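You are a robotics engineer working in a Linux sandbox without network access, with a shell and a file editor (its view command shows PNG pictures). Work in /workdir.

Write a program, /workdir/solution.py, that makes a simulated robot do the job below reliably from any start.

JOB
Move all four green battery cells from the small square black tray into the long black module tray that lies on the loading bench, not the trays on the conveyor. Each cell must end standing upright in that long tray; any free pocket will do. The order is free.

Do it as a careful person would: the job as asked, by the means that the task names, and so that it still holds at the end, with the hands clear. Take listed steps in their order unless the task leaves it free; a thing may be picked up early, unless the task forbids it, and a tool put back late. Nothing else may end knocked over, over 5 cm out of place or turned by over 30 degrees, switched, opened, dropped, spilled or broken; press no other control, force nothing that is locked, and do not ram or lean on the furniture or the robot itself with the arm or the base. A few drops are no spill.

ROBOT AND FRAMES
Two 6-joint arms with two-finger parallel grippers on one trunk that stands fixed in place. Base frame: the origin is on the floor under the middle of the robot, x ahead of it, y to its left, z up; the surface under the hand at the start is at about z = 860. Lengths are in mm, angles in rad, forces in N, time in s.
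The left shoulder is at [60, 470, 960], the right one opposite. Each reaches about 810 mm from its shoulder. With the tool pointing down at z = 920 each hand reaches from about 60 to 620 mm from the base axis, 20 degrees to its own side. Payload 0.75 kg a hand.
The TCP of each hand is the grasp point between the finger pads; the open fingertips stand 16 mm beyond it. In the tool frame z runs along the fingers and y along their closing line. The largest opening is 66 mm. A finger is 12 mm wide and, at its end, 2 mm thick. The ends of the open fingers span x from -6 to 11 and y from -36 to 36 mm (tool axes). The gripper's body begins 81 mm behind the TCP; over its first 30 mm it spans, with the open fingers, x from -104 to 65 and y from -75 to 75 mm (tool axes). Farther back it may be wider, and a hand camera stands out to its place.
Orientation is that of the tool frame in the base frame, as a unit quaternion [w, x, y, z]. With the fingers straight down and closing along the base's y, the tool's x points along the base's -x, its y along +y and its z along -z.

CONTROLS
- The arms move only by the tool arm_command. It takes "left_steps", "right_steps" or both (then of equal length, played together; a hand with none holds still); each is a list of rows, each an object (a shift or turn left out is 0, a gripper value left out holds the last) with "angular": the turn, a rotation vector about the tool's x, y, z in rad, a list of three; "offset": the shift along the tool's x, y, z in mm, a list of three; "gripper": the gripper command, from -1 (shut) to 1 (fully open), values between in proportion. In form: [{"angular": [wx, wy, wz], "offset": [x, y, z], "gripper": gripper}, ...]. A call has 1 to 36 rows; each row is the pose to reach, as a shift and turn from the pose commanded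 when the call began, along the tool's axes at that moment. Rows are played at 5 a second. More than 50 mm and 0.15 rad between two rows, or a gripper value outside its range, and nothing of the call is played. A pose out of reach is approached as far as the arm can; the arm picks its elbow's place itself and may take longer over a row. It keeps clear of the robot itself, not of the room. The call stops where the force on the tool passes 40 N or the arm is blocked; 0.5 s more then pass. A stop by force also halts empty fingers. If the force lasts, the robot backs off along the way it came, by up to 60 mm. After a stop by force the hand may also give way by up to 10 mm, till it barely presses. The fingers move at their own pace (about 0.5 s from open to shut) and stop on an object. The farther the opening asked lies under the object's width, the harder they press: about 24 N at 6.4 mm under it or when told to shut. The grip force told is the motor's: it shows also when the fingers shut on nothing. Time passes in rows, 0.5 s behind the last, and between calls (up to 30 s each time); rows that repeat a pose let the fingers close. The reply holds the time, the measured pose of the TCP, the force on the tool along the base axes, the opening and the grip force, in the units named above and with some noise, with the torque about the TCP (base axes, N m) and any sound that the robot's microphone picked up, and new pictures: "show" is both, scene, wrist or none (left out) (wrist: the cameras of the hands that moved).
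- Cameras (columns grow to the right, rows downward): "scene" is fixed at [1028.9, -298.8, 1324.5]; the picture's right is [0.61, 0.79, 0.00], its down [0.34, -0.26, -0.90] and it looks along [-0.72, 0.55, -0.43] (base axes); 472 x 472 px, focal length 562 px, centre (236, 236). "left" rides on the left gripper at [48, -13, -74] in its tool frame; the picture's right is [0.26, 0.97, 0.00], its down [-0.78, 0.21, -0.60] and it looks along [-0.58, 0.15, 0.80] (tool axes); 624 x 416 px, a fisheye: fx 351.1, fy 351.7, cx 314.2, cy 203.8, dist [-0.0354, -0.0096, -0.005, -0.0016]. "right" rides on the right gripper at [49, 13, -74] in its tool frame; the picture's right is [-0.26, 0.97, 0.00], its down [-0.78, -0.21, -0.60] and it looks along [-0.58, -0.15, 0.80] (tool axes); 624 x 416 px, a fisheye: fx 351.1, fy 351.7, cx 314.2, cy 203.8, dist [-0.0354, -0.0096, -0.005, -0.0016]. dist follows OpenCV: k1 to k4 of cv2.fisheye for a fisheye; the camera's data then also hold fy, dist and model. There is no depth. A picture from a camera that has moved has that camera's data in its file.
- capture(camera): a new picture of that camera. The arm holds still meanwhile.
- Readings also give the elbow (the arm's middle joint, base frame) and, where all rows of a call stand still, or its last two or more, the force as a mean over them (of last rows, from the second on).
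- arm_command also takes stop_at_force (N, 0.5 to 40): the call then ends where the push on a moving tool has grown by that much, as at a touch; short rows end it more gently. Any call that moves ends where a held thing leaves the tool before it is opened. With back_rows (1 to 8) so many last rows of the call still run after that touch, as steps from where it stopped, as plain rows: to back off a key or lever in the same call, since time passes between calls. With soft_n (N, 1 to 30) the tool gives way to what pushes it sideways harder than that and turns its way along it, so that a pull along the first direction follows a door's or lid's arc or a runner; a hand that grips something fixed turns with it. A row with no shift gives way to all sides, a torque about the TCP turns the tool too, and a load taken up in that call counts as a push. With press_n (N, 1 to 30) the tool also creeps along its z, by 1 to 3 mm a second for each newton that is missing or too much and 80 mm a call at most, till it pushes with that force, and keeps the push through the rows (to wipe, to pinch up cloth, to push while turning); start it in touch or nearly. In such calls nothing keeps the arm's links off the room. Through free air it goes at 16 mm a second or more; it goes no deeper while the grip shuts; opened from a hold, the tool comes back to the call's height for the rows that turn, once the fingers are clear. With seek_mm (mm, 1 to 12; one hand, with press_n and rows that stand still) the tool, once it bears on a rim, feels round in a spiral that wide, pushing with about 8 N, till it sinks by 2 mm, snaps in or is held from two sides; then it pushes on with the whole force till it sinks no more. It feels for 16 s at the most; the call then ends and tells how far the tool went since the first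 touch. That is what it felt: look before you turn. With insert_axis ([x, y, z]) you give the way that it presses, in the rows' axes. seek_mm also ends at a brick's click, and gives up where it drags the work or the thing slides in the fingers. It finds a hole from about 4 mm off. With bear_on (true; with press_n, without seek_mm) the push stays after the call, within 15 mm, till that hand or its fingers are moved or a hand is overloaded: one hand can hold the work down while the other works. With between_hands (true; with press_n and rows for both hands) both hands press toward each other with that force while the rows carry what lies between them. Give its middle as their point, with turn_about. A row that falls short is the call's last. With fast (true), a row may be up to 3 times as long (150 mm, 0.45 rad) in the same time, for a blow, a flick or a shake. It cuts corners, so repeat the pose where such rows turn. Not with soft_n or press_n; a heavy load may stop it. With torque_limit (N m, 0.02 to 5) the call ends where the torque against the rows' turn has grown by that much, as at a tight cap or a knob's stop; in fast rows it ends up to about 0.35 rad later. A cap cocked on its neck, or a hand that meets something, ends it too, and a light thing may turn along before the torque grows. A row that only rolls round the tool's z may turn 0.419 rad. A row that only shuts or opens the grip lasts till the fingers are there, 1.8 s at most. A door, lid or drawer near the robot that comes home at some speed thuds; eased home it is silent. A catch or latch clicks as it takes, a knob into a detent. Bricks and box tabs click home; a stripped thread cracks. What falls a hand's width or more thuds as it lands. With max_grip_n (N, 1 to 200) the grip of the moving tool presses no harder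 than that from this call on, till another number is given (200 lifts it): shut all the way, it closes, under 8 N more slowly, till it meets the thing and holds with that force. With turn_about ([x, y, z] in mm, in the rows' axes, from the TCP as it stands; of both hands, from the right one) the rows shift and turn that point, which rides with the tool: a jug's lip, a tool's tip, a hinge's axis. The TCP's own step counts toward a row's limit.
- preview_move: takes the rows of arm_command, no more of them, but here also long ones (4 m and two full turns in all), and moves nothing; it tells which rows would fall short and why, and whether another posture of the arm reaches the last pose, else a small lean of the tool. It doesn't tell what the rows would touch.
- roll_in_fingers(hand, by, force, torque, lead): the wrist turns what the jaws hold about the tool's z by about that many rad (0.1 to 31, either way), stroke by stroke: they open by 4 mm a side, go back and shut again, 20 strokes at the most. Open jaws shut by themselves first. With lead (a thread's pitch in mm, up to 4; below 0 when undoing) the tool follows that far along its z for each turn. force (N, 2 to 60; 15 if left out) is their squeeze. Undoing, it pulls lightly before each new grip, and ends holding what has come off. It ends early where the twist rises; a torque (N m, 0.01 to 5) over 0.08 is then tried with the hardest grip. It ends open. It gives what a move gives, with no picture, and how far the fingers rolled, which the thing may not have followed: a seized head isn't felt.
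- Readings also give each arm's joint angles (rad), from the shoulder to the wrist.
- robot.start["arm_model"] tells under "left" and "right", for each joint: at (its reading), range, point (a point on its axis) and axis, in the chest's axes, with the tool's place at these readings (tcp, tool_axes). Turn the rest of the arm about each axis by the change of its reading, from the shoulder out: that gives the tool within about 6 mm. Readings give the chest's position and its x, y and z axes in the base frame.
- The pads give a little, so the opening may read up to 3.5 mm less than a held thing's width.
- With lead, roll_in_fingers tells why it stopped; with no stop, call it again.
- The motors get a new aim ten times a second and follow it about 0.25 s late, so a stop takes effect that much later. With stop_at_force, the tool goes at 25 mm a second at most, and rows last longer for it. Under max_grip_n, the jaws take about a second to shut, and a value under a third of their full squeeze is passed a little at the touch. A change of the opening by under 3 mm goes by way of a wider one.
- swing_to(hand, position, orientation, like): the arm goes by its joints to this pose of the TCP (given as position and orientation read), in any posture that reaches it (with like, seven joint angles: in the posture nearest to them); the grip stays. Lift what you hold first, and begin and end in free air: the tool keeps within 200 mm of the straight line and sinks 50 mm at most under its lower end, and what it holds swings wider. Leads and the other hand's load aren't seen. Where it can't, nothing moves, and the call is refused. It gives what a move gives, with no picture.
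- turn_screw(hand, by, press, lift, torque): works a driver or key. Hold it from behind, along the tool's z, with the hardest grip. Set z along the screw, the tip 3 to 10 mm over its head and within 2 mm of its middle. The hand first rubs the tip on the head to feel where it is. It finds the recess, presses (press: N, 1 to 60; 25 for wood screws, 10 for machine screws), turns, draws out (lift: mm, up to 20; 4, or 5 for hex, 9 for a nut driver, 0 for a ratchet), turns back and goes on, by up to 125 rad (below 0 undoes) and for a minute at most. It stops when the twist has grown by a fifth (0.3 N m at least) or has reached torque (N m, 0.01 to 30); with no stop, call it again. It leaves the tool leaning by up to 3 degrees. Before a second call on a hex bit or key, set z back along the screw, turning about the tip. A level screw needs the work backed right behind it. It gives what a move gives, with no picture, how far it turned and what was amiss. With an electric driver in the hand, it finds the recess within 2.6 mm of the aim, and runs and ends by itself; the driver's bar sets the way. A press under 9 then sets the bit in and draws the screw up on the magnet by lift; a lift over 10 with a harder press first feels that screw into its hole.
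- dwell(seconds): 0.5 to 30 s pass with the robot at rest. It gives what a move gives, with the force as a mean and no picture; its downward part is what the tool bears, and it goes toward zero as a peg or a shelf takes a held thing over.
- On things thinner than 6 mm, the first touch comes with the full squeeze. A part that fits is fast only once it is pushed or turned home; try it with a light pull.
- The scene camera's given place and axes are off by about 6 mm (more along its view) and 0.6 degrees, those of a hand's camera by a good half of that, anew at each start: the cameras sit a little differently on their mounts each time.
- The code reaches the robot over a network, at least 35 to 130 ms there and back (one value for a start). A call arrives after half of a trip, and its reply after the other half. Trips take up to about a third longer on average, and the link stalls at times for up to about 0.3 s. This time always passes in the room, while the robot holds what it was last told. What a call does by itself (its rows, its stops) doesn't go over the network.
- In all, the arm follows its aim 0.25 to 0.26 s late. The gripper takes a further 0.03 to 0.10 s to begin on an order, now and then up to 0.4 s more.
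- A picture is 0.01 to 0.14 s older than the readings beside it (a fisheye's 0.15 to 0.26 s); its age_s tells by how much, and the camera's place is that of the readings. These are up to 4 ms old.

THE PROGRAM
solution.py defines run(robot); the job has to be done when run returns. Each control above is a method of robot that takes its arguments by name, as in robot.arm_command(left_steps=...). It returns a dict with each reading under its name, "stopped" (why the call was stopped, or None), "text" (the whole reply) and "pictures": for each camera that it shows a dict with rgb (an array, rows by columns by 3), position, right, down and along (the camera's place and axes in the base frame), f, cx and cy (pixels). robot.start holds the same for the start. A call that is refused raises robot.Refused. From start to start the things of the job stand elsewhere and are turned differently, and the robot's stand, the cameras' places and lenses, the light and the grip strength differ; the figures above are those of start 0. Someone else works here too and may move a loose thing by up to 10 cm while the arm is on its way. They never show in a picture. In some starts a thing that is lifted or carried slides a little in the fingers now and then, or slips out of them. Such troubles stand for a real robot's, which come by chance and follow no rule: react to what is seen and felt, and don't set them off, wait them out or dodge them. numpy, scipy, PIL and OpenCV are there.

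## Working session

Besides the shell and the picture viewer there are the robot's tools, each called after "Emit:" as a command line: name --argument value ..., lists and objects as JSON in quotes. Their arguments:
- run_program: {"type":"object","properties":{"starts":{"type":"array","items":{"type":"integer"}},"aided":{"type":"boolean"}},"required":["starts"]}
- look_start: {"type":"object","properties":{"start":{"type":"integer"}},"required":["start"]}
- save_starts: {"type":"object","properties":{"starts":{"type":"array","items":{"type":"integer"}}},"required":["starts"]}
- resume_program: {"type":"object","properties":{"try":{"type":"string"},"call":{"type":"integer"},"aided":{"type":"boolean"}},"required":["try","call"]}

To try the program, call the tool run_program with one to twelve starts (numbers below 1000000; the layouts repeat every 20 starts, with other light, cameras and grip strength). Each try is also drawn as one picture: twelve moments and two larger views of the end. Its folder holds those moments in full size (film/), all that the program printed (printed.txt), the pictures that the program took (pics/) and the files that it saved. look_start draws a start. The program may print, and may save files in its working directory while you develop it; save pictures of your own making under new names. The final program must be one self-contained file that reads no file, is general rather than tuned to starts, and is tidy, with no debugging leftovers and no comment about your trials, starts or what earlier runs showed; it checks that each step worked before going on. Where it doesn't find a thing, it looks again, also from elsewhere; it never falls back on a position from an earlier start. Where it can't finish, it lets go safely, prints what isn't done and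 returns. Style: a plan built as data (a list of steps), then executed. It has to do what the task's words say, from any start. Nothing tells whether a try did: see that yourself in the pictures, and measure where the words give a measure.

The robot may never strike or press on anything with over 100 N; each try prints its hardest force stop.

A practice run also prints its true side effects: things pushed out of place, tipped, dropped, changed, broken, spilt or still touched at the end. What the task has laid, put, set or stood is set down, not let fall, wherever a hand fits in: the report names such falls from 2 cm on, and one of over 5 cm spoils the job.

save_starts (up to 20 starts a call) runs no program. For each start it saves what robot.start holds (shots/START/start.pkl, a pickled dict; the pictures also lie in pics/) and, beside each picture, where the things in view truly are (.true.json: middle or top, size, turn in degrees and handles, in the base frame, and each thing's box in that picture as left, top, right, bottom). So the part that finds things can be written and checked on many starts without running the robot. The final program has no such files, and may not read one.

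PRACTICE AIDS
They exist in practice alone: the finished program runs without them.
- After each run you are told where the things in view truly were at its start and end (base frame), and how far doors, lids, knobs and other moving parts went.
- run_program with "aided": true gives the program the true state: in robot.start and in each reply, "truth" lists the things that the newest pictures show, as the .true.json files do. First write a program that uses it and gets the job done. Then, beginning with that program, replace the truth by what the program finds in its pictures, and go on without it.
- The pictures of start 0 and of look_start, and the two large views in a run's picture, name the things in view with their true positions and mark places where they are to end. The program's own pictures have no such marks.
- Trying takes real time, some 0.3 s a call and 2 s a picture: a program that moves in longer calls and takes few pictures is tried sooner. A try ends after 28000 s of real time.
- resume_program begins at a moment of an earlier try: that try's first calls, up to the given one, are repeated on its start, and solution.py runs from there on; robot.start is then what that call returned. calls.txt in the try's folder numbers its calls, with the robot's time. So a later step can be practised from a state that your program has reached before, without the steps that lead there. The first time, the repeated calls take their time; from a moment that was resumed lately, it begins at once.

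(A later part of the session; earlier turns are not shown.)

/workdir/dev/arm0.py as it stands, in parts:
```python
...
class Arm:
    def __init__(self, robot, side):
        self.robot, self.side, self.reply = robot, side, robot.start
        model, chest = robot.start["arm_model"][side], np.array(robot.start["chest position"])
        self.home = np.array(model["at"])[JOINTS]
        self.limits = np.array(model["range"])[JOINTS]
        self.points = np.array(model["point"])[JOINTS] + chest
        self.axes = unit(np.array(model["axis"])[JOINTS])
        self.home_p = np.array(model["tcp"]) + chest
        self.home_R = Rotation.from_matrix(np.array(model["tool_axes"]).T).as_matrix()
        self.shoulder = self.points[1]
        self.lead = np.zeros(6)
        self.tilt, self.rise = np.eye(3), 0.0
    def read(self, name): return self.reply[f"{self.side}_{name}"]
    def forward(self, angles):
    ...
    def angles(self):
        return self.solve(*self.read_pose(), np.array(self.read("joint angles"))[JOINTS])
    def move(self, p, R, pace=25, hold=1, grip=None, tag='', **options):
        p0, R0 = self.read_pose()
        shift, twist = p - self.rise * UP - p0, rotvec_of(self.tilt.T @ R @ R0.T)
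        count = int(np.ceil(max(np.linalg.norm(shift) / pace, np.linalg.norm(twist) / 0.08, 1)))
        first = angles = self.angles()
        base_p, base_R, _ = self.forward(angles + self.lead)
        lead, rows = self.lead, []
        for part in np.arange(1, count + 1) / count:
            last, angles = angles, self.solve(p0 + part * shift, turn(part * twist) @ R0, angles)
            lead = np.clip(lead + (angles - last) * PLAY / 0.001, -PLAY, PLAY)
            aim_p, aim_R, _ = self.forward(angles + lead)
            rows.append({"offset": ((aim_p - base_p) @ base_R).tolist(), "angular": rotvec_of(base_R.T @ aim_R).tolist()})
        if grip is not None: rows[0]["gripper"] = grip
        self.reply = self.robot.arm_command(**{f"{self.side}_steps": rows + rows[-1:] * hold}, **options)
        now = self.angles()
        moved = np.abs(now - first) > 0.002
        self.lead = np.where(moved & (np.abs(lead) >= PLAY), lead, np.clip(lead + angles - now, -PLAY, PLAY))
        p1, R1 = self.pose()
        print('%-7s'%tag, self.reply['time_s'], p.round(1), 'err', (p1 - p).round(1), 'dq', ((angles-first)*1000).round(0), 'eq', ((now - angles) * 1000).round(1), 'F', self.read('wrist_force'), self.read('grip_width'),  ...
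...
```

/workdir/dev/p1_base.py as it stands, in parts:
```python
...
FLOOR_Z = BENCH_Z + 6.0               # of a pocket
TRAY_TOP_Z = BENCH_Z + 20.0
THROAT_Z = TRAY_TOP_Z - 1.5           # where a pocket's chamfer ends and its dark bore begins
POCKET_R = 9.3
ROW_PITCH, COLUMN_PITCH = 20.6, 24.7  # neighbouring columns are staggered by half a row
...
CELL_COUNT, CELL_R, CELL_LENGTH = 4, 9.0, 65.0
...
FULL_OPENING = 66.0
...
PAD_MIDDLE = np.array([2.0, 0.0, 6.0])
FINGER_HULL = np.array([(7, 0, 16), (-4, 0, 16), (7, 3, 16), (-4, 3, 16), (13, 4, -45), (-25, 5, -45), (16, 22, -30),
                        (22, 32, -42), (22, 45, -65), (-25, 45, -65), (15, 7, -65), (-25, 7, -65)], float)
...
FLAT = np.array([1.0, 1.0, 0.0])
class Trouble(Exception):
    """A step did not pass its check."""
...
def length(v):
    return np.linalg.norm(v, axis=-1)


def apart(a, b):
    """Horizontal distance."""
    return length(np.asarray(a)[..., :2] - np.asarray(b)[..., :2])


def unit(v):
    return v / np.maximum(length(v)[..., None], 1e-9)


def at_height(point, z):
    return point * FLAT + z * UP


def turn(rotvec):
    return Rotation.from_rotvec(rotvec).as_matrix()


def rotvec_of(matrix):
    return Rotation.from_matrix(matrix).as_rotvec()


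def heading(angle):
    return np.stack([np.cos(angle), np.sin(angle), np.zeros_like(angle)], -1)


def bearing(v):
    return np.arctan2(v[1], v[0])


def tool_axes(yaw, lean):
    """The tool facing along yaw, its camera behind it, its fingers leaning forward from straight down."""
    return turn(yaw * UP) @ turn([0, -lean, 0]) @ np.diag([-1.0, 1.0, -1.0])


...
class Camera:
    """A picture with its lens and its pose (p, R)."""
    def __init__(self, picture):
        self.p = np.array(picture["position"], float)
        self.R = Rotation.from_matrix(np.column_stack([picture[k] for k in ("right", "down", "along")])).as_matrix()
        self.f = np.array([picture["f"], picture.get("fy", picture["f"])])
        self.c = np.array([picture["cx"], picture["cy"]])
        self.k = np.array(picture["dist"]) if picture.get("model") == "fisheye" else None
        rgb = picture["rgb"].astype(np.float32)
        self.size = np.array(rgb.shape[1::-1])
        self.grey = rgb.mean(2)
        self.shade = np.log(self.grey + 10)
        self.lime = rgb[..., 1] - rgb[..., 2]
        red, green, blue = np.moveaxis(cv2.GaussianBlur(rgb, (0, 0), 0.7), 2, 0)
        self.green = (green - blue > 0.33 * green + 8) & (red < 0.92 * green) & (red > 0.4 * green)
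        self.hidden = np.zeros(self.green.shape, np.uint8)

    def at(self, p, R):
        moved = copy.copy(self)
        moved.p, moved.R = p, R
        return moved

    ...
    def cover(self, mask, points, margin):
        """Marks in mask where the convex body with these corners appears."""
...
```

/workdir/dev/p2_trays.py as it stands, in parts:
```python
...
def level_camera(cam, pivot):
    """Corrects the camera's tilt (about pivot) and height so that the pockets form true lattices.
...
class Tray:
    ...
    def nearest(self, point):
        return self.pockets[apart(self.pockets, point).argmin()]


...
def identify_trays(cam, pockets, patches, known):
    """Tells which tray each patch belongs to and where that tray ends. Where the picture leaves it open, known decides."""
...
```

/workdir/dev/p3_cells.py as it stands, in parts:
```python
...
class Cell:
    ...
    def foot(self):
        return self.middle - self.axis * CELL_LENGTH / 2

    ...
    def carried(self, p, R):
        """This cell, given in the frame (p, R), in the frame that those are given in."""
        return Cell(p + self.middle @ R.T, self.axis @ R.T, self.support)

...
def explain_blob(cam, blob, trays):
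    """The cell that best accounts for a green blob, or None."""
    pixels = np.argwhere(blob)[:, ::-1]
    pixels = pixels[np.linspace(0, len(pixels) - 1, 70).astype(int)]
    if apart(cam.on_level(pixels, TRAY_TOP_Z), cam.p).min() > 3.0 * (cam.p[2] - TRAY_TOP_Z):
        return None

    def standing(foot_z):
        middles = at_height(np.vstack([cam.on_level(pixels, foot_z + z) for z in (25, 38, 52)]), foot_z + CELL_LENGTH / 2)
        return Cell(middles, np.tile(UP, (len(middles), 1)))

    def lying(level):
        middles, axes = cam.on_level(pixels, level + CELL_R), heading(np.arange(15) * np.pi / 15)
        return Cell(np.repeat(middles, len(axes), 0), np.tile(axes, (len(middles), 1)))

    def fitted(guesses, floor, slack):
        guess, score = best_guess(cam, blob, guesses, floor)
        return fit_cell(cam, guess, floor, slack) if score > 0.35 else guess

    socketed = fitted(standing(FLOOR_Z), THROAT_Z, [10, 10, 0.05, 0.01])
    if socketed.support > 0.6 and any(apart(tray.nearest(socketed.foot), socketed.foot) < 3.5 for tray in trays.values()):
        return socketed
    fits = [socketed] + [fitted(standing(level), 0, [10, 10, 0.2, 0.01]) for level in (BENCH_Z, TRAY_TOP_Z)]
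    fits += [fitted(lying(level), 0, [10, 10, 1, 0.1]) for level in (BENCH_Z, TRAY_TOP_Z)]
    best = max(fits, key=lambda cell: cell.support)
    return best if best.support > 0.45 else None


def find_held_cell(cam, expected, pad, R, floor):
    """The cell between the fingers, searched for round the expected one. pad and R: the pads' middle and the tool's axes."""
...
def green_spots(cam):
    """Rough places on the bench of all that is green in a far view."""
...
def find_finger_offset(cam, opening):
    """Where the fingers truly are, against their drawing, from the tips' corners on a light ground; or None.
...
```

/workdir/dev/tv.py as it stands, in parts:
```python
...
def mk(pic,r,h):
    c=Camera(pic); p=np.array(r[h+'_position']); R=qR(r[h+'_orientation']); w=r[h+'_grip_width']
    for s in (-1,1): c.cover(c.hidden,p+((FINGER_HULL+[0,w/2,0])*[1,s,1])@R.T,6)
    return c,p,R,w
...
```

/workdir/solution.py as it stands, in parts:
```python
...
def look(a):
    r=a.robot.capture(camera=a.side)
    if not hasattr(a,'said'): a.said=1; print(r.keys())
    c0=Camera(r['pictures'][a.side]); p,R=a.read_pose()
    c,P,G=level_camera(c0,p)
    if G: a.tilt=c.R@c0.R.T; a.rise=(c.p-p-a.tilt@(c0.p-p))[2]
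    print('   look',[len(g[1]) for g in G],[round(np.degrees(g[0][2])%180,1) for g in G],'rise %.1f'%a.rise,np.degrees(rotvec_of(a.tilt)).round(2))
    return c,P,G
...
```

View /workdir/pics/a.png

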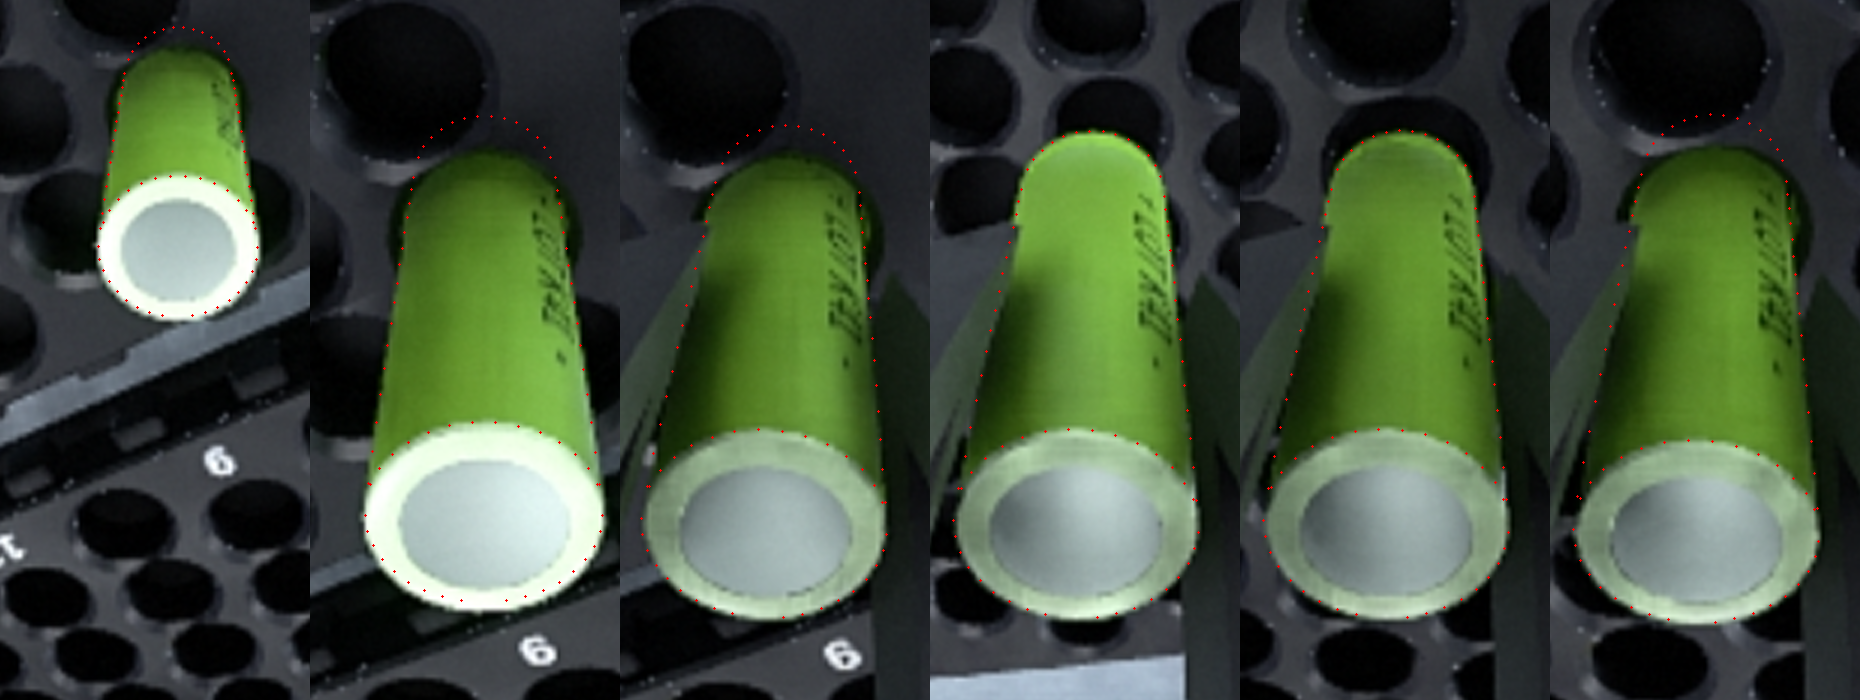

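```bash
cd /workdir/dev; sed -i 's/^THROAT_Z = TRAY_TOP_Z - 1.5 /THROAT_Z = TRAY_TOP_Z - 2.8 /' p1_base.py
sed -i 's/standing(FLOOR_Z), THROAT_Z/standing(FLOOR_Z), HIDDEN_Z/' p3_cells.py
python3 - <<'EOF'
s=open('p1_base.py').read()
s=s.replace("POCKET_R = 9.3","HIDDEN_Z = THROAT_Z - 1.2             # a cell in a pocket is seen down to here\nPOCKET_R = 9.3")
s=s.replace("\nUP = np","""
# The work.
TRAVEL_Z = 1000.0                     # the hand, and a cell hanging from it, pass over standing cells
LOOKOUT_Z = 1060.0
GRIP_DEPTH = 22.0                     # from a cell's top down to the pads' middle
RELEASE_OPENING = 38.0
CELL_SPACING = 62.0                   # leaves room for the fingers between placed cells
LEANS = np.radians([0, 8, 16, 24, 32, 40])
ROUNDS = 12

UP = np""")
open('p1_base.py','w').write(s)
EOF
cat > p4_arm.py <<'EOF'
# ---------------------------------------------------------------- the arms

class Arm:
    """One arm, moved by poses (p, R) of its tool as its camera corrects them."""
    JOINTS = [0, 1, 3, 4, 5, 6]
    PLAY = np.array([3.0, 15.0, 5.5, 3.0, 4.0, 4.0]) / 1000  # by how much friction makes each joint trail its command

    def __init__(self, robot, side):
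        self.robot, self.side, self.reply = robot, side, robot.start
        model, chest = robot.start["arm_model"][side], np.array(robot.start["chest position"])
        self.home = np.array(model["at"])[self.JOINTS]
        self.limits = np.array(model["range"])[self.JOINTS].T
        self.points = np.array(model["point"])[self.JOINTS] + chest
        self.axes = unit(np.array(model["axis"])[self.JOINTS])
        self.home_p = np.array(model["tcp"]) + chest
        self.home_R = Rotation.from_matrix(np.transpose(model["tool_axes"])).as_matrix()
        self.shoulder = self.points[1]
        self.outward = np.sign(self.shoulder[1])
        self.lead = np.zeros(6)                    # of the commands over the joints
        self.droop, self.rise = np.eye(3), 0.0     # the tool's true turn and height against its readings
        self.finger_offset = np.zeros(3)
        self.fingers_measured = False
        self.held = None                           # the cell in the fingers, in tool axes

    def read(self, name):
        return self.reply[f"{self.side}_{name}"]

    @property
    def angles(self):
        return np.array(self.read("joint angles"))[self.JOINTS]

    @property
    def read_pose(self):
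        return np.array(self.read("position")), Rotation.from_quat(np.roll(self.read("orientation"), -1)).as_matrix()

    @property
    def pose(self):
        p, R = self.read_pose
        return p + self.rise * UP, R @ self.droop

    @property
    def pad(self):
        return PAD_MIDDLE + self.finger_offset

    @property
    def gripping(self):
        return abs(self.read("grip_width") - 2 * CELL_R) < 4 and self.read("grasp_force") > 3

    def facing(self, point):
        return bearing(point - self.shoulder)

    def forward(self, angles):
        """The tool's pose and the Jacobian at these joint angles."""
        R, shift, axes, points = np.eye(3), np.zeros(3), [], []
        for axis, point, step in zip(self.axes, self.points, turn(self.axes * (angles - self.home)[:, None])):
            axes.append(R @ axis)
            points.append(R @ point + shift)
            shift, R = shift + R @ (point - step @ point), R @ step
        p = R @ self.home_p + shift
        return p, R @ self.home_R, np.vstack([np.cross(axes, p - np.array(points)).T, np.transpose(axes)])

    def solve(self, p, R, angles):
        """Joint angles near the given ones that put the tool at this pose, or None."""
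        weights = np.repeat([1.0, 200.0], 3)
        for _ in range(40):
            here, axes, jacobian = self.forward(angles)
            miss = np.append(p - here, rotvec_of(R @ axes.T)) * weights
            if length(miss) < 0.03:
                return angles
            jacobian = jacobian * weights[:, None]
            step = np.linalg.solve(jacobian.T @ jacobian + 30 * np.eye(6), jacobian.T @ miss)
            angles = np.clip(angles + step / max(1, np.abs(step).max() / 0.3), *self.limits)
        return None

    def posture(self, p, R):
        """Joint angles for this corrected pose, well within the joints' ranges, or None."""
        angles = self.solve(p - self.rise * UP, R @ self.droop.T, self.home)
        margins = np.array([0.1, 0.1, 0.4, 0.1, 0.1, 0.1])
        within = angles is not None and (angles > self.limits[0] + margins).all() and (angles < self.limits[1] - 0.1).all()
        return angles if within else None

    def reaches(self, p, R):
        """Whether the tool can be at this pose and straight above it at travelling height."""
        return all(self.posture(point, R) is not None for point in (at_height(p, max(p[2], TRAVEL_Z)), p))

    def play(self, rows, lead, aim, **options):
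        """Plays rows that end with the joints' commands at aim + lead."""
        before = self.angles
        self.reply = self.robot.arm_command(**{f"{self.side}_steps": rows}, **options)
        driven = (self.angles - before) * lead > 0.002 * self.PLAY
        self.lead = np.where(driven, lead, np.clip(aim + lead - self.angles, -self.PLAY, self.PLAY))
        if self.reply["stopped"]:
            raise Trouble(f"the {self.side} arm was stopped: {self.reply['stopped']}")

    def move(self, p, R, pace=25.0):
        """Moves the tool in a straight line, pace mm a row, each joint's command running ahead by its play."""
        here, axes = self.pose
        angles, lead = self.angles, self.lead
        start_p, start_R, _ = self.forward(angles)
        shift = p - here
        goal = self.posture(p, R) if length(rotvec_of(R @ axes.T)) > 0.5 else angles
        goal = None if goal is None else self.solve(start_p + shift, start_R @ self.droop @ axes.T @ R @ self.droop.T, goal)
        if goal is None:
            raise Trouble(f"the {self.side} arm cannot reach {p.round()}")
        swing = goal - angles
        turns = [self.forward(angles + part * swing)[1] for part in np.linspace(0, 1, 5)]
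        twist = 4 * max(length(rotvec_of(a.T @ b)) for a, b in zip(turns, turns[1:]))
        count = int(max(length(shift) / pace, twist / 0.08)) + 1
        first, path = angles, []
        for part in np.arange(1, count + 1) / count:
            last, angles = angles, self.solve(start_p + part * shift, self.forward(first + part * swing)[1], angles)
            if angles is None:
                raise Trouble(f"the {self.side} arm has no straight way to {p.round()}")
            lead = np.clip(lead + (angles - last) * self.PLAY / 0.001, -self.PLAY, self.PLAY)
            path.append((angles, lead))
        base = first + self.lead
        for chunk in (path[i:i + 36] for i in range(0, count, 36)):
            base_p, base_R, _ = self.forward(base)
            aims = [self.forward(angles + lead) for angles, lead in chunk]
            rows = [{"offset": ((aim_p - base_p) @ base_R).tolist(), "angular": rotvec_of(base_R.T @ aim_R).tolist()}
                    for aim_p, aim_R, _ in aims]
            self.play(rows, chunk[-1][1], chunk[-1][0])
            base = sum(chunk[-1])

    def rise_clear(self):
        p, R = self.pose
        if p[2] < TRAVEL_Z - 15:
            self.move(at_height(p, TRAVEL_Z), R, pace=15)

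    def travel(self, p, R):
        """Goes up, across at travelling height and down."""
        self.rise_clear()
        self.move(at_height(p, max(p[2], TRAVEL_Z)), R)
        if p[2] < TRAVEL_Z:
            self.move(p, R, pace=15)

    def set_opening(self, opening):
        self.play([{"gripper": 2 * opening / FULL_OPENING - 1}] * 4, self.lead, self.angles)

    def camera(self, fresh=True):
        """The hand's picture, posed by the corrected readings and with the fingers masked."""
        if fresh:
            self.play([{"offset": [0, 0, 0]}], self.lead, self.angles, show="wrist")
        cam = Camera(self.reply["pictures"][self.side])
        (read_p, read_R), (p, R) = self.read_pose, self.pose
        cam = cam.at(p + R @ read_R.T @ (cam.p - read_p), R @ read_R.T @ cam.R)
        for side in (-1, 1):
            finger = (FINGER_HULL + [0, self.read("grip_width") / 2, 0]) * [1, side, 1] + self.finger_offset
            cam.cover(cam.hidden, p + finger @ R.T, 2 if self.fingers_measured else 8)
        return cam

    def correct(self, assumed, found):
        """Takes over the correction that led from one pose of the camera to the other."""
        p, R = self.pose
        tilt = found.R @ assumed.R.T
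        self.rise += (found.p - p - tilt @ (assumed.p - p))[2]
        self.droop = self.droop @ R.T @ tilt @ R


@dataclass
class View:
    """What one picture of a hand's camera shows."""
    cam: Camera
    pockets: np.ndarray
    trays: dict
    held: Cell = None

    @cached_property
    def cells(self):
        return find_cells(self.cam, self.trays, self.held)

    def seated(self, cell, kind):
        tray = self.trays.get(kind)
        return (tray is not None and cell.upright and cell.foot[2] < FLOOR_Z + 3
                and apart(tray.nearest(cell.foot), cell.foot) < 4)


EOF
cat > p5_job.py <<'EOF'
# ---------------------------------------------------------------- the job

@dataclass
class Step:
    action: str               # a method of Job
    place: np.ndarray = None  # roughly where, for the steps that need it


@dataclass
class Sighting:
    place: np.ndarray
    done: bool


PLACING = ["carry", "insert", "release"]


class Job:
    def __init__(self, robot):
        self.robot = robot
        self.arms = [Arm(robot, side) for side in ("left", "right")]
        self.arm = None      # the one at work
        self.trays = {}      # as last seen
        self.cell = None     # the one to be picked up
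        self.pocket = None   # the one it is to go into
        self.view = None

    # -- looking

    def look(self, arm=None, fresh=True):
        arm = arm or self.arm
        assumed = arm.camera(fresh)
        cam, pockets, patches = level_camera(assumed, arm.pose[0])
        arm.correct(assumed, cam)
        self.view = View(cam, pockets, identify_trays(cam, pockets, patches, self.trays))
        self.trays.update(self.view.trays)
        if arm.held is not None:
            p, R = arm.pose
            floor = HIDDEN_Z if patches else 0
            self.view.held = arm.gripping and find_held_cell(cam, arm.held.carried(p, R), p + R @ arm.pad, R, floor)
            if not self.view.held:
                raise Trouble("the cell is not to be seen between the fingers")
            arm.held = self.view.held.carried(-p @ R, R.T)
        return self.view

    def look_at(self, place, z):
        """Looks from the height z, with the place in the free middle of the picture."""
        arm = self.arm
        yaw = arm.facing(place)
        for lean in LEANS:
            R = tool_axes(yaw, lean)
            p = at_height(place, z) - heading(yaw) * ((z + 75 - TRAY_TOP_Z) * np.tan(0.4 + 0.6 * lean) - 50)
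            if arm.posture(p, R) is not None:
                arm.travel(p, R)
                return self.look()
        raise Trouble(f"the {arm.side} arm cannot look at {place.round()}")

    def lookouts(self, sightings):
        """Places worth a look, the likeliest first."""
        spots = green_spots(Camera(self.robot.capture(camera="scene")["pictures"]["scene"]))
        for spot in spots:
            if all(apart(spot, sighting.place) > 60 for sighting in sightings):
                yield np.mean([other for other in spots if apart(other, spot) < 200], 0)
        for spot in spots:
            if all(apart(spot, sighting.place) > 45 for sighting in sightings):
                yield spot
        if "square" in self.trays:
            yield self.trays["square"].middle
        middle = self.trays["long"].middle[1] if "long" in self.trays else 0
        for y in (100, 300, -100, -300):
            for x in (330, 500, 650):
                yield np.array([x, middle + y, TRAY_TOP_Z])

    def survey(self):
        """Looks round till the long tray and all the cells are found."""
        sightings = []
        for place in self.lookouts(sightings):
            self.engage(self.arm_for([place]))
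            try:
                view = self.look_at(place, LOOKOUT_Z)
            except Trouble as trouble:
                print(trouble)
                continue
            earlier = list(sightings)
            for cell in view.cells:
                sighting = Sighting(cell.middle, view.seated(cell, "long"))
                same = min(earlier, key=lambda other: apart(other.place, cell.middle), default=None)
                if same is None or apart(same.place, cell.middle) > 40:
                    sightings.append(sighting)
                else:
                    earlier = [other for other in earlier if other is not same]
                    same.done = same.done or sighting.done
            if len(sightings) >= CELL_COUNT and "long" in self.trays:
                break
        return sightings

    # -- the arms' turns

    def arm_for(self, *targets):
        """The arm with the least reach to go to one place of each of the targets."""
        def stretch(arm):
            return max(apart(places, arm.shoulder).min() for places in targets) - 25 * (arm is self.arm)
        return min(self.arms, key=stretch)

    @staticmethod
    def park(arm):
        home = at_height(arm.shoulder + [240, 0, 0], LOOKOUT_Z)
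        if length(arm.pose[0] - home) > 30:
            arm.travel(home, tool_axes(0.0, 0.0))

    def engage(self, arm):
        """Makes this the arm at work, with the other out of its way."""
        if arm is not self.arm:
            self.park(next(other for other in self.arms if other is not arm))
            self.arm = arm

    def measure_fingers(self):
        """Finds the fingertips against the bare bench, since the camera sits a little differently on each mount."""
        arm = self.arm
        for ahead, aside in ((240, 0), (240, 90), (240, -90), (330, 90), (330, -40), (300, 170), (200, -160)):
            arm.travel(at_height(arm.shoulder + [ahead, aside * arm.outward, 0], TRAVEL_Z), tool_axes(0.0, 0.0))
            cam, (p, R) = arm.camera(), arm.pose
            offset = find_finger_offset(cam.at((cam.p - p) @ R, R.T @ cam.R), arm.read("grip_width"))
            if offset is not None:
                arm.finger_offset = offset
                break
        arm.fingers_measured = True

    # -- the steps

    def find(self, place):
        """Goes to the cell near this place with the arm that reaches best."""
        self.engage(self.arm_for([place], self.usable_pockets(self.trays["long"])))
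        self.arm.set_opening(FULL_OPENING)
        if not self.arm.fingers_measured:
            self.measure_fingers()
        view = self.look_at(place, TRAVEL_Z + 20)
        waiting = [cell for cell in view.cells if not view.seated(cell, "long")]
        if not waiting:
            raise Trouble(f"no cell to be moved is near {place.round()}")
        self.cell = min(waiting, key=lambda cell: apart(cell.middle, place))

    def grip_pose(self, cell):
        """The tool's pose for gripping the cell, leaning as little as the reach to it and to the long tray allows."""
        arm = self.arm
        if not cell.upright:
            raise Trouble("the cell is lying")
        point = cell.top - cell.axis * GRIP_DEPTH
        pockets = self.usable_pockets(self.trays["long"])
        pocket = at_height(pockets[np.argsort(apart(pockets, arm.shoulder))[len(pockets) // 6]], point[2])
        for lean in LEANS:
            R = tool_axes(arm.facing(point), lean)
            if arm.reaches(point - R @ arm.pad, R) and arm.reaches(pocket, tool_axes(arm.facing(pocket), lean)):
                return point, R
        raise Trouble(f"the {arm.side} arm cannot reach the cell at {point.round()}")

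    def grasp(self):
        """Comes down round the cell in stages, finding it anew at each, and shuts the fingers."""
        arm = self.arm
        point, R = self.grip_pose(self.cell)
        arm.travel(point + 55 * UP - R @ arm.pad, R)
        for height in (12, 0, 0, 0, None):
            cell = min(self.look().cells, key=lambda cell: apart(cell.middle, self.cell.middle), default=None)
            if cell is None or apart(cell.middle, self.cell.middle) > 20:
                raise Trouble("the cell is no longer where it was")
            self.cell, point = cell, cell.top - cell.axis * GRIP_DEPTH
            p, axes = arm.pose
            miss = p + axes @ arm.pad - point
            if apart(miss, 0 * miss) < (1.5 if height is not None else 3) and abs(miss[2]) < 4:
                break
            if height is None:
                raise Trouble("the fingers do not settle round the cell")
            arm.move(point + height * UP - R @ arm.pad, R, pace=8)
        arm.set_opening(0)
        if not arm.gripping:
            raise Trouble("the fingers did not close on the cell")
        p, R = arm.pose
        arm.held = self.cell.carried(-p @ R, R.T)

    def lift(self):
        p, R = self.arm.pose
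        self.arm.move(p + 25 * UP, R, pace=4)
        self.arm.rise_clear()
        if self.look().held.foot[2] < TRAY_TOP_Z + 30:
            raise Trouble("the cell did not come up")

    @staticmethod
    def usable_pockets(tray):
        """Those with other pockets all round, for the camera to go by."""
        return tray.pockets[(tray.margins(tray.pockets) > [28, 50]).all(1)]

    def pose_over(self, pocket, z):
        """The tool's pose that has the held cell upright over the pocket, its foot at the height z."""
        held = self.arm.held
        R = tool_axes(self.arm.facing(pocket), np.arctan2(-held.axis[0], -held.axis[2]))
        R = turn(np.cross(R @ held.axis, UP)) @ R
        return at_height(pocket, z) - R @ held.foot, R

    def choose_pocket(self, pockets, near):
        """The pocket nearest to near that is within reach and leaves the fingers room."""
        for cell in self.view.cells:
            pockets = pockets[np.min([apart(pockets, end) for end in (cell.foot, cell.middle, cell.top)], 0) > CELL_SPACING]
        for pocket in pockets[np.argsort(apart(pockets, near) + 0.7 * apart(pockets, self.arm.shoulder))]:
            if self.arm.reaches(*self.pose_over(pocket, FLOOR_Z)):
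                return pocket
        return None

    def carry(self, kind="long"):
        """Takes the cell over a pocket that is seen to be free."""
        arm = self.arm
        near = arm.pose[0]
        pocket = self.choose_pocket(self.usable_pockets(self.trays[kind]), near)
        for _ in range(6):
            if pocket is None:
                break
            p, R = self.pose_over(pocket, FLOOR_Z + CELL_LENGTH + 22)
            arm.move(p, R, pace=20)
            view, near = self.look(), pocket
            pockets = self.usable_pockets(self.trays[kind])
            empty = cKDTree(view.pockets).query(pockets)[0] < 2 if kind in view.trays else np.zeros(len(pockets), bool)
            pocket = self.choose_pocket(pockets[empty & (apart(pockets, near) < 30)], near)
            if pocket is not None:
                self.pocket = kind, pocket
                return
            pocket = self.choose_pocket(pockets[apart(pockets, near) > 30], near)
        raise Trouble(f"no free pocket of the {kind} tray is in sight and reach")

    def lower_to(self, z, pace):
        """Brings the cell's foot to the height z on the pocket's axis. Gives where it then is, from the pocket's floor."""
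        kind, pocket = self.pocket
        self.arm.move(*self.pose_over(pocket, z), pace=pace)
        view = self.look()
        if kind not in view.trays or apart(view.trays[kind].nearest(pocket), pocket) > 7:
            raise Trouble("the pocket is no longer where it was")
        pocket = view.trays[kind].nearest(pocket)
        self.pocket = kind, pocket
        return view.held.foot - at_height(pocket, FLOOR_Z)

    def insert(self):
        """Centres the cell just over the pocket, then lowers it to the floor; where it meets the rim, it starts over."""
        self.lower_to(TRAY_TOP_Z + 35, 12)
        if any(apart(cell.middle, self.pocket[1]) < CELL_SPACING - 15 for cell in self.view.cells):
            raise Trouble("another cell is too near the pocket")
        for _ in range(4):
            self.lower_to(TRAY_TOP_Z + 15, 6)
            for clearance in (8, 6.5, 5, 4):
                if length(self.lower_to(TRAY_TOP_Z + clearance, 3) * FLAT) < 0.9:
                    break
            if self.lower_to(FLOOR_Z + 3, 2.5)[2] < THROAT_Z - FLOOR_Z - 3 and self.lower_to(FLOOR_Z - 3, 2)[2] < 3:
                return
        raise Trouble("the cell does not go into the pocket")

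    def release(self):
        """Lets go, rises and sees that the cell stands in its pocket."""
        kind, pocket = self.pocket
        self.arm.held = None
        self.arm.set_opening(RELEASE_OPENING)
        self.arm.rise_clear()
        view = self.look()
        if not any(view.seated(cell, kind) and apart(cell.foot, pocket) < 10 for cell in view.cells):
            raise Trouble("the cell is not seen standing in its pocket")

    # -- planning and running

    def plan(self):
        """The steps that are left, and how many cells stand in the long tray."""
        if self.arm is not None and self.arm.held is not None:
            return [Step(action) for action in ["lift"] + PLACING], None
        sightings = self.survey()
        places = [sighting.place for sighting in sightings if not sighting.done and "long" in self.trays]
        places.sort(key=lambda place: -self.arm.outward * place[1])
        steps = []
        for place in places:
            steps += [Step("find", place)] + [Step(action) for action in ["grasp", "lift"] + PLACING]
        return steps, sum(sighting.done for sighting in sightings)

    def execute(self, steps):
        for step in steps:
            getattr(self, step.action)(*([] if step.place is None else [step.place]))

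    def recover(self):
        """After a trouble: an empty hand opens and rises."""
        arm = self.arm
        if arm is not None and (arm.held is None or not arm.gripping):
            arm.held = None
            arm.set_opening(RELEASE_OPENING)
            arm.rise_clear()

    def run(self):
        for arm in self.arms:
            self.look(arm, fresh=False)
        placed = None
        for _ in range(ROUNDS):
            try:
                self.recover()
                steps, placed = self.plan()
                if not steps:
                    break
                self.execute(steps)
            except (Trouble, self.robot.Refused) as trouble:
                print(f"Trying again: {trouble}")
        for arm in self.arms:
            self.park(arm)
        print("placed", placed)


def run(robot):
    Job(robot).run()
EOF
cat > dbg.py <<'EOF'
# development wrapper: logging only
import pickle as _pk, time as _t, os as _os
np.set_printoptions(suppress=True,linewidth=220,precision=1)
class _Rec:
    def __init__(s,robot): s._r=robot; s.start=robot.start; s.Refused=robot.Refused; s.log=[]
    def __getattr__(s,n):
        def f(**k):
            r=getattr(s._r,n)(**k); s.log.append((n,k,r)); return r
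        return f
_F=open('trace.txt','w') if _os.path.exists('printed.txt') else None
def _p(*a): print(*a,file=_F,flush=True)
def _wrap(cls,name,after=None,before=None):
    f=getattr(cls,name)
    def g(self,*a,**k):
        if before: before(self,*a,**k)
        try: r=f(self,*a,**k)
        except Trouble as e:
            if name in ('execute','plan'): _p('!! TROUBLE',e)
            raise
        if after: after(self,r,*a,**k)
        return r
    setattr(cls,name,g)
def _mv(s,r,p,R,pace=25): _p('  move #%d'%len(s.robot.log),s.side[0],'t',s.reply['time_s'],p,'err',s.pose[0]-p,'rot',np.degrees(rotvec_of(s.pose[1]@R.T)),'lean %.0f'%np.degrees(np.arccos(-R[2,2].clip(-1,1))),'F',s.read('wrist_force'))
def _lk(s,v,arm=None,fresh=True):
    a=arm or s.arm
    _p('  look #%d'%len(s.robot.log),a.side[0],len(v.pockets),{k:t.middle[:2].round().tolist() for k,t in v.trays.items()},'rise %.1f'%a.rise,np.degrees(rotvec_of(a.droop)),*(['held',a.held.middle-a.pad,np.degrees(a.held.axis[:2]),'%.2f'%a.held.support] if a.held is not None else []))
    s.robot.views.append((len(s.robot.log),a.side,v.cam.p,v.cam.R,a.pose,a.finger_offset,v.trays,v.held))
_fc=find_cells
def find_cells(*a):
    r=_fc(*a); _p('    cells',*['%s %.2f/%.2f;'%(c.middle,c.axis[2],c.support) for c in r]); return r
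_wrap(Arm,'move',_mv); _wrap(Job,'look',_lk)
_wrap(Job,'lower_to',lambda s,r,z,pace:_p('    foot',r,'aim %.1f'%(z-FLOOR_Z)))
_wrap(Job,'measure_fingers',lambda s,r:_p('  fingers',s.arm.side,s.arm.finger_offset))
for _n in ['find','grasp','lift','carry','insert','release','survey','execute','plan']+[n for n in ['relay','turn_over','let_go'] if hasattr(Job,n)]:
    _wrap(Job,_n,before=(lambda n:lambda s,*a,**k:_p(n.upper(),*(a if n=='find' else [])))(_n))
def run(robot):
    rec=_Rec(robot); rec.views=[]; t=_t.time()
    try: Job(rec).run()
    finally:
        import cv2 as _c
        log=[(n,k,{**r,'pictures':{c:{**p,'rgb':_c.imencode('.png',p['rgb'])[1]} for c,p in (r.get('pictures') or {}).items()}}) for n,k,r in rec.log]
        V=[(n,s,p,R,po,fo,{k:(t_.yaw,t_.pockets) for k,t_ in tr.items()},(h.middle,h.axis) if h else None) for n,s,p,R,po,fo,tr,h in rec.views]
        _pk.dump((rec.start,log,V),open('log.pkl','wb')); _p('real %.0f cpu %.0f'%(_t.time()-t,_t.process_time()))
EOF
cat > build.sh <<'EOF'
#!/bin/bash
cd /workdir/dev
cat p1_base.py p2_trays.py p3_cells.py p4_arm.py p5_job.py > final.py
if [ "$1" = final ]; then cp final.py ../solution.py; else cat final.py dbg.py $2 > ../solution.py; fi
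python3 -m py_compile ../solution.py
EOF
chmod +x build.sh; ./build.sh; df -h /workdir | tail -1
```

```text
/dev/vda        252G  1.5G   80G   2% /
```

Emit:
run_program --starts '[0]'

```text
start 0: the program crashed; ended at 87 s after 55 calls; force stops 0; side effects: near cell is still touched; picture: runs/004_start0/film.png
truly, at the start (base frame, mm): green battery cell middle [400.0, 171.0, 898.0], turned 180.0 degrees; module tray top [548.0, 110.0, 866.0], turned 180.0 degrees; green battery cell middle [276.0, 171.0, 898.0], turned 180.0 degrees; green battery cell middle [389.0, 48.0, 898.0], turned -180.0 degrees; green battery cell middle [266.0, 48.0, 898.0], turned 180.0 degrees; spare tray middle [343.0, 110.0, 870.0], turned 180.0 degrees; module tray middle [548.0, 110.0, 870.0], turned 180.0 degrees; kitchen scale tare button middle [709.0, 205.0, 879.0], slid to -0.0 (shut 0.0, open 2.0)
truly, at the end (base frame, mm): green battery cell middle [485.0, 195.0, 1049.0], turned -167.0 degrees; module tray top [548.0, 110.0, 866.0], turned 180.0 degrees; green battery cell middle [275.0, 171.0, 898.0], turned -180.0 degrees; green battery cell middle [389.0, 49.0, 898.0], turned -180.0 degrees; green battery cell middle [265.0, 48.0, 898.0], turned -180.0 degrees; module tray middle [548.0, 110.0, 870.0], turned 180.0 degrees; spare tray middle [342.0, 110.0, 870.0], turned -180.0 degrees; kitchen scale tare button middle [709.0, 205.0, 879.0], slid to -0.0 (shut 0.0, open 2.0); kitchen scale middle [795.0, 260.0, 869.0], turned -90.0 degrees; scan button middle [782.0, 40.0, 890.0], slid to -0.0 (shut 0.0, open 4.0); code reader middle [788.0, 40.0, 876.0], turned 180.0 degrees; sponge middle [400.0, -870.0, 976.0]; marker pen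 middle [730.0, -100.0, 869.0], turned -96.0 degrees
truly, parts that move: kitchen scale tare button slides from 0 (shut) to 2 (open) mm: -0 at the start, -0 to -0 on the way, -0 at the end; charger start button slides from 0 (shut) to 4 (open) mm: -0 at the start, -0 to -0 on the way, -0 at the end; scan button slides from 0 (shut) to 4 (open) mm: -0 at the start, -0 to -0 on the way, -0 at the end
Trying again: the cell is not to be seen between the fingers
Trying again: the left arm cannot reach [ 486.  192. 1000.]
Trying again: the left arm cannot reach [ 485.  192. 1000.]
Trying again: the left arm cannot reach [ 486.  193. 1000.]
Trying again: the left arm cannot reach [ 485.  193. 1000.]
Trying again: the left arm cannot reach [ 485.  192. 1000.]
Trying again: the left arm cannot reach [ 485.  192. 1007.]
Trying again: the left arm cannot reach [ 485.  192. 1007.]
Trying again: the left arm cannot reach [ 485.  192. 1007.]
Trying again: the left arm cannot reach [ 485.  192. 1007.]
Trying again: the left arm cannot reach [ 485.  192. 1007.]
Trying again: the left arm cannot reach [ 485.  192. 1007.]
Traceback (most recent call last):
  File "solution.py", line 1100, in run
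    try: Job(rec).run()
         ~~~~~~~~~~~~^^
  File "solution.py", line 1057, in run
    self.park(arm)
    ~~~~~~~~~^^^^^
  File "solution.py", line 863, in park
    arm.travel(home, tool_axes(0.0, 0.0))
    ~~~~~~~~~~^^^^^^^^^^^^^^^^^^^^^^^^^^^
  File "solution.py", line 709, in travel
    self.rise_clear()
    ~~~~~~~~~~~~~~~^^
  File "solution.py", line 705, in rise_clear
    self.move(at_height(p, TRAVEL_Z), R, pace=15)
    ~~~~~~~~~^^^^^^^^^^^^^^^^^^^^^^^^^^^^^^^^^^^^
  File "solution.py", line 1078, in g
    try: r=f(self,*a,**k)
           ~^^^^^^^^^^^^^
  File "solution.py", line 681, in move
    raise Trouble(f"the {self.side} arm cannot reach {p.round()}")
<run_path>.Trouble: the left arm cannot reach [ 485.  192. 1000.]
```

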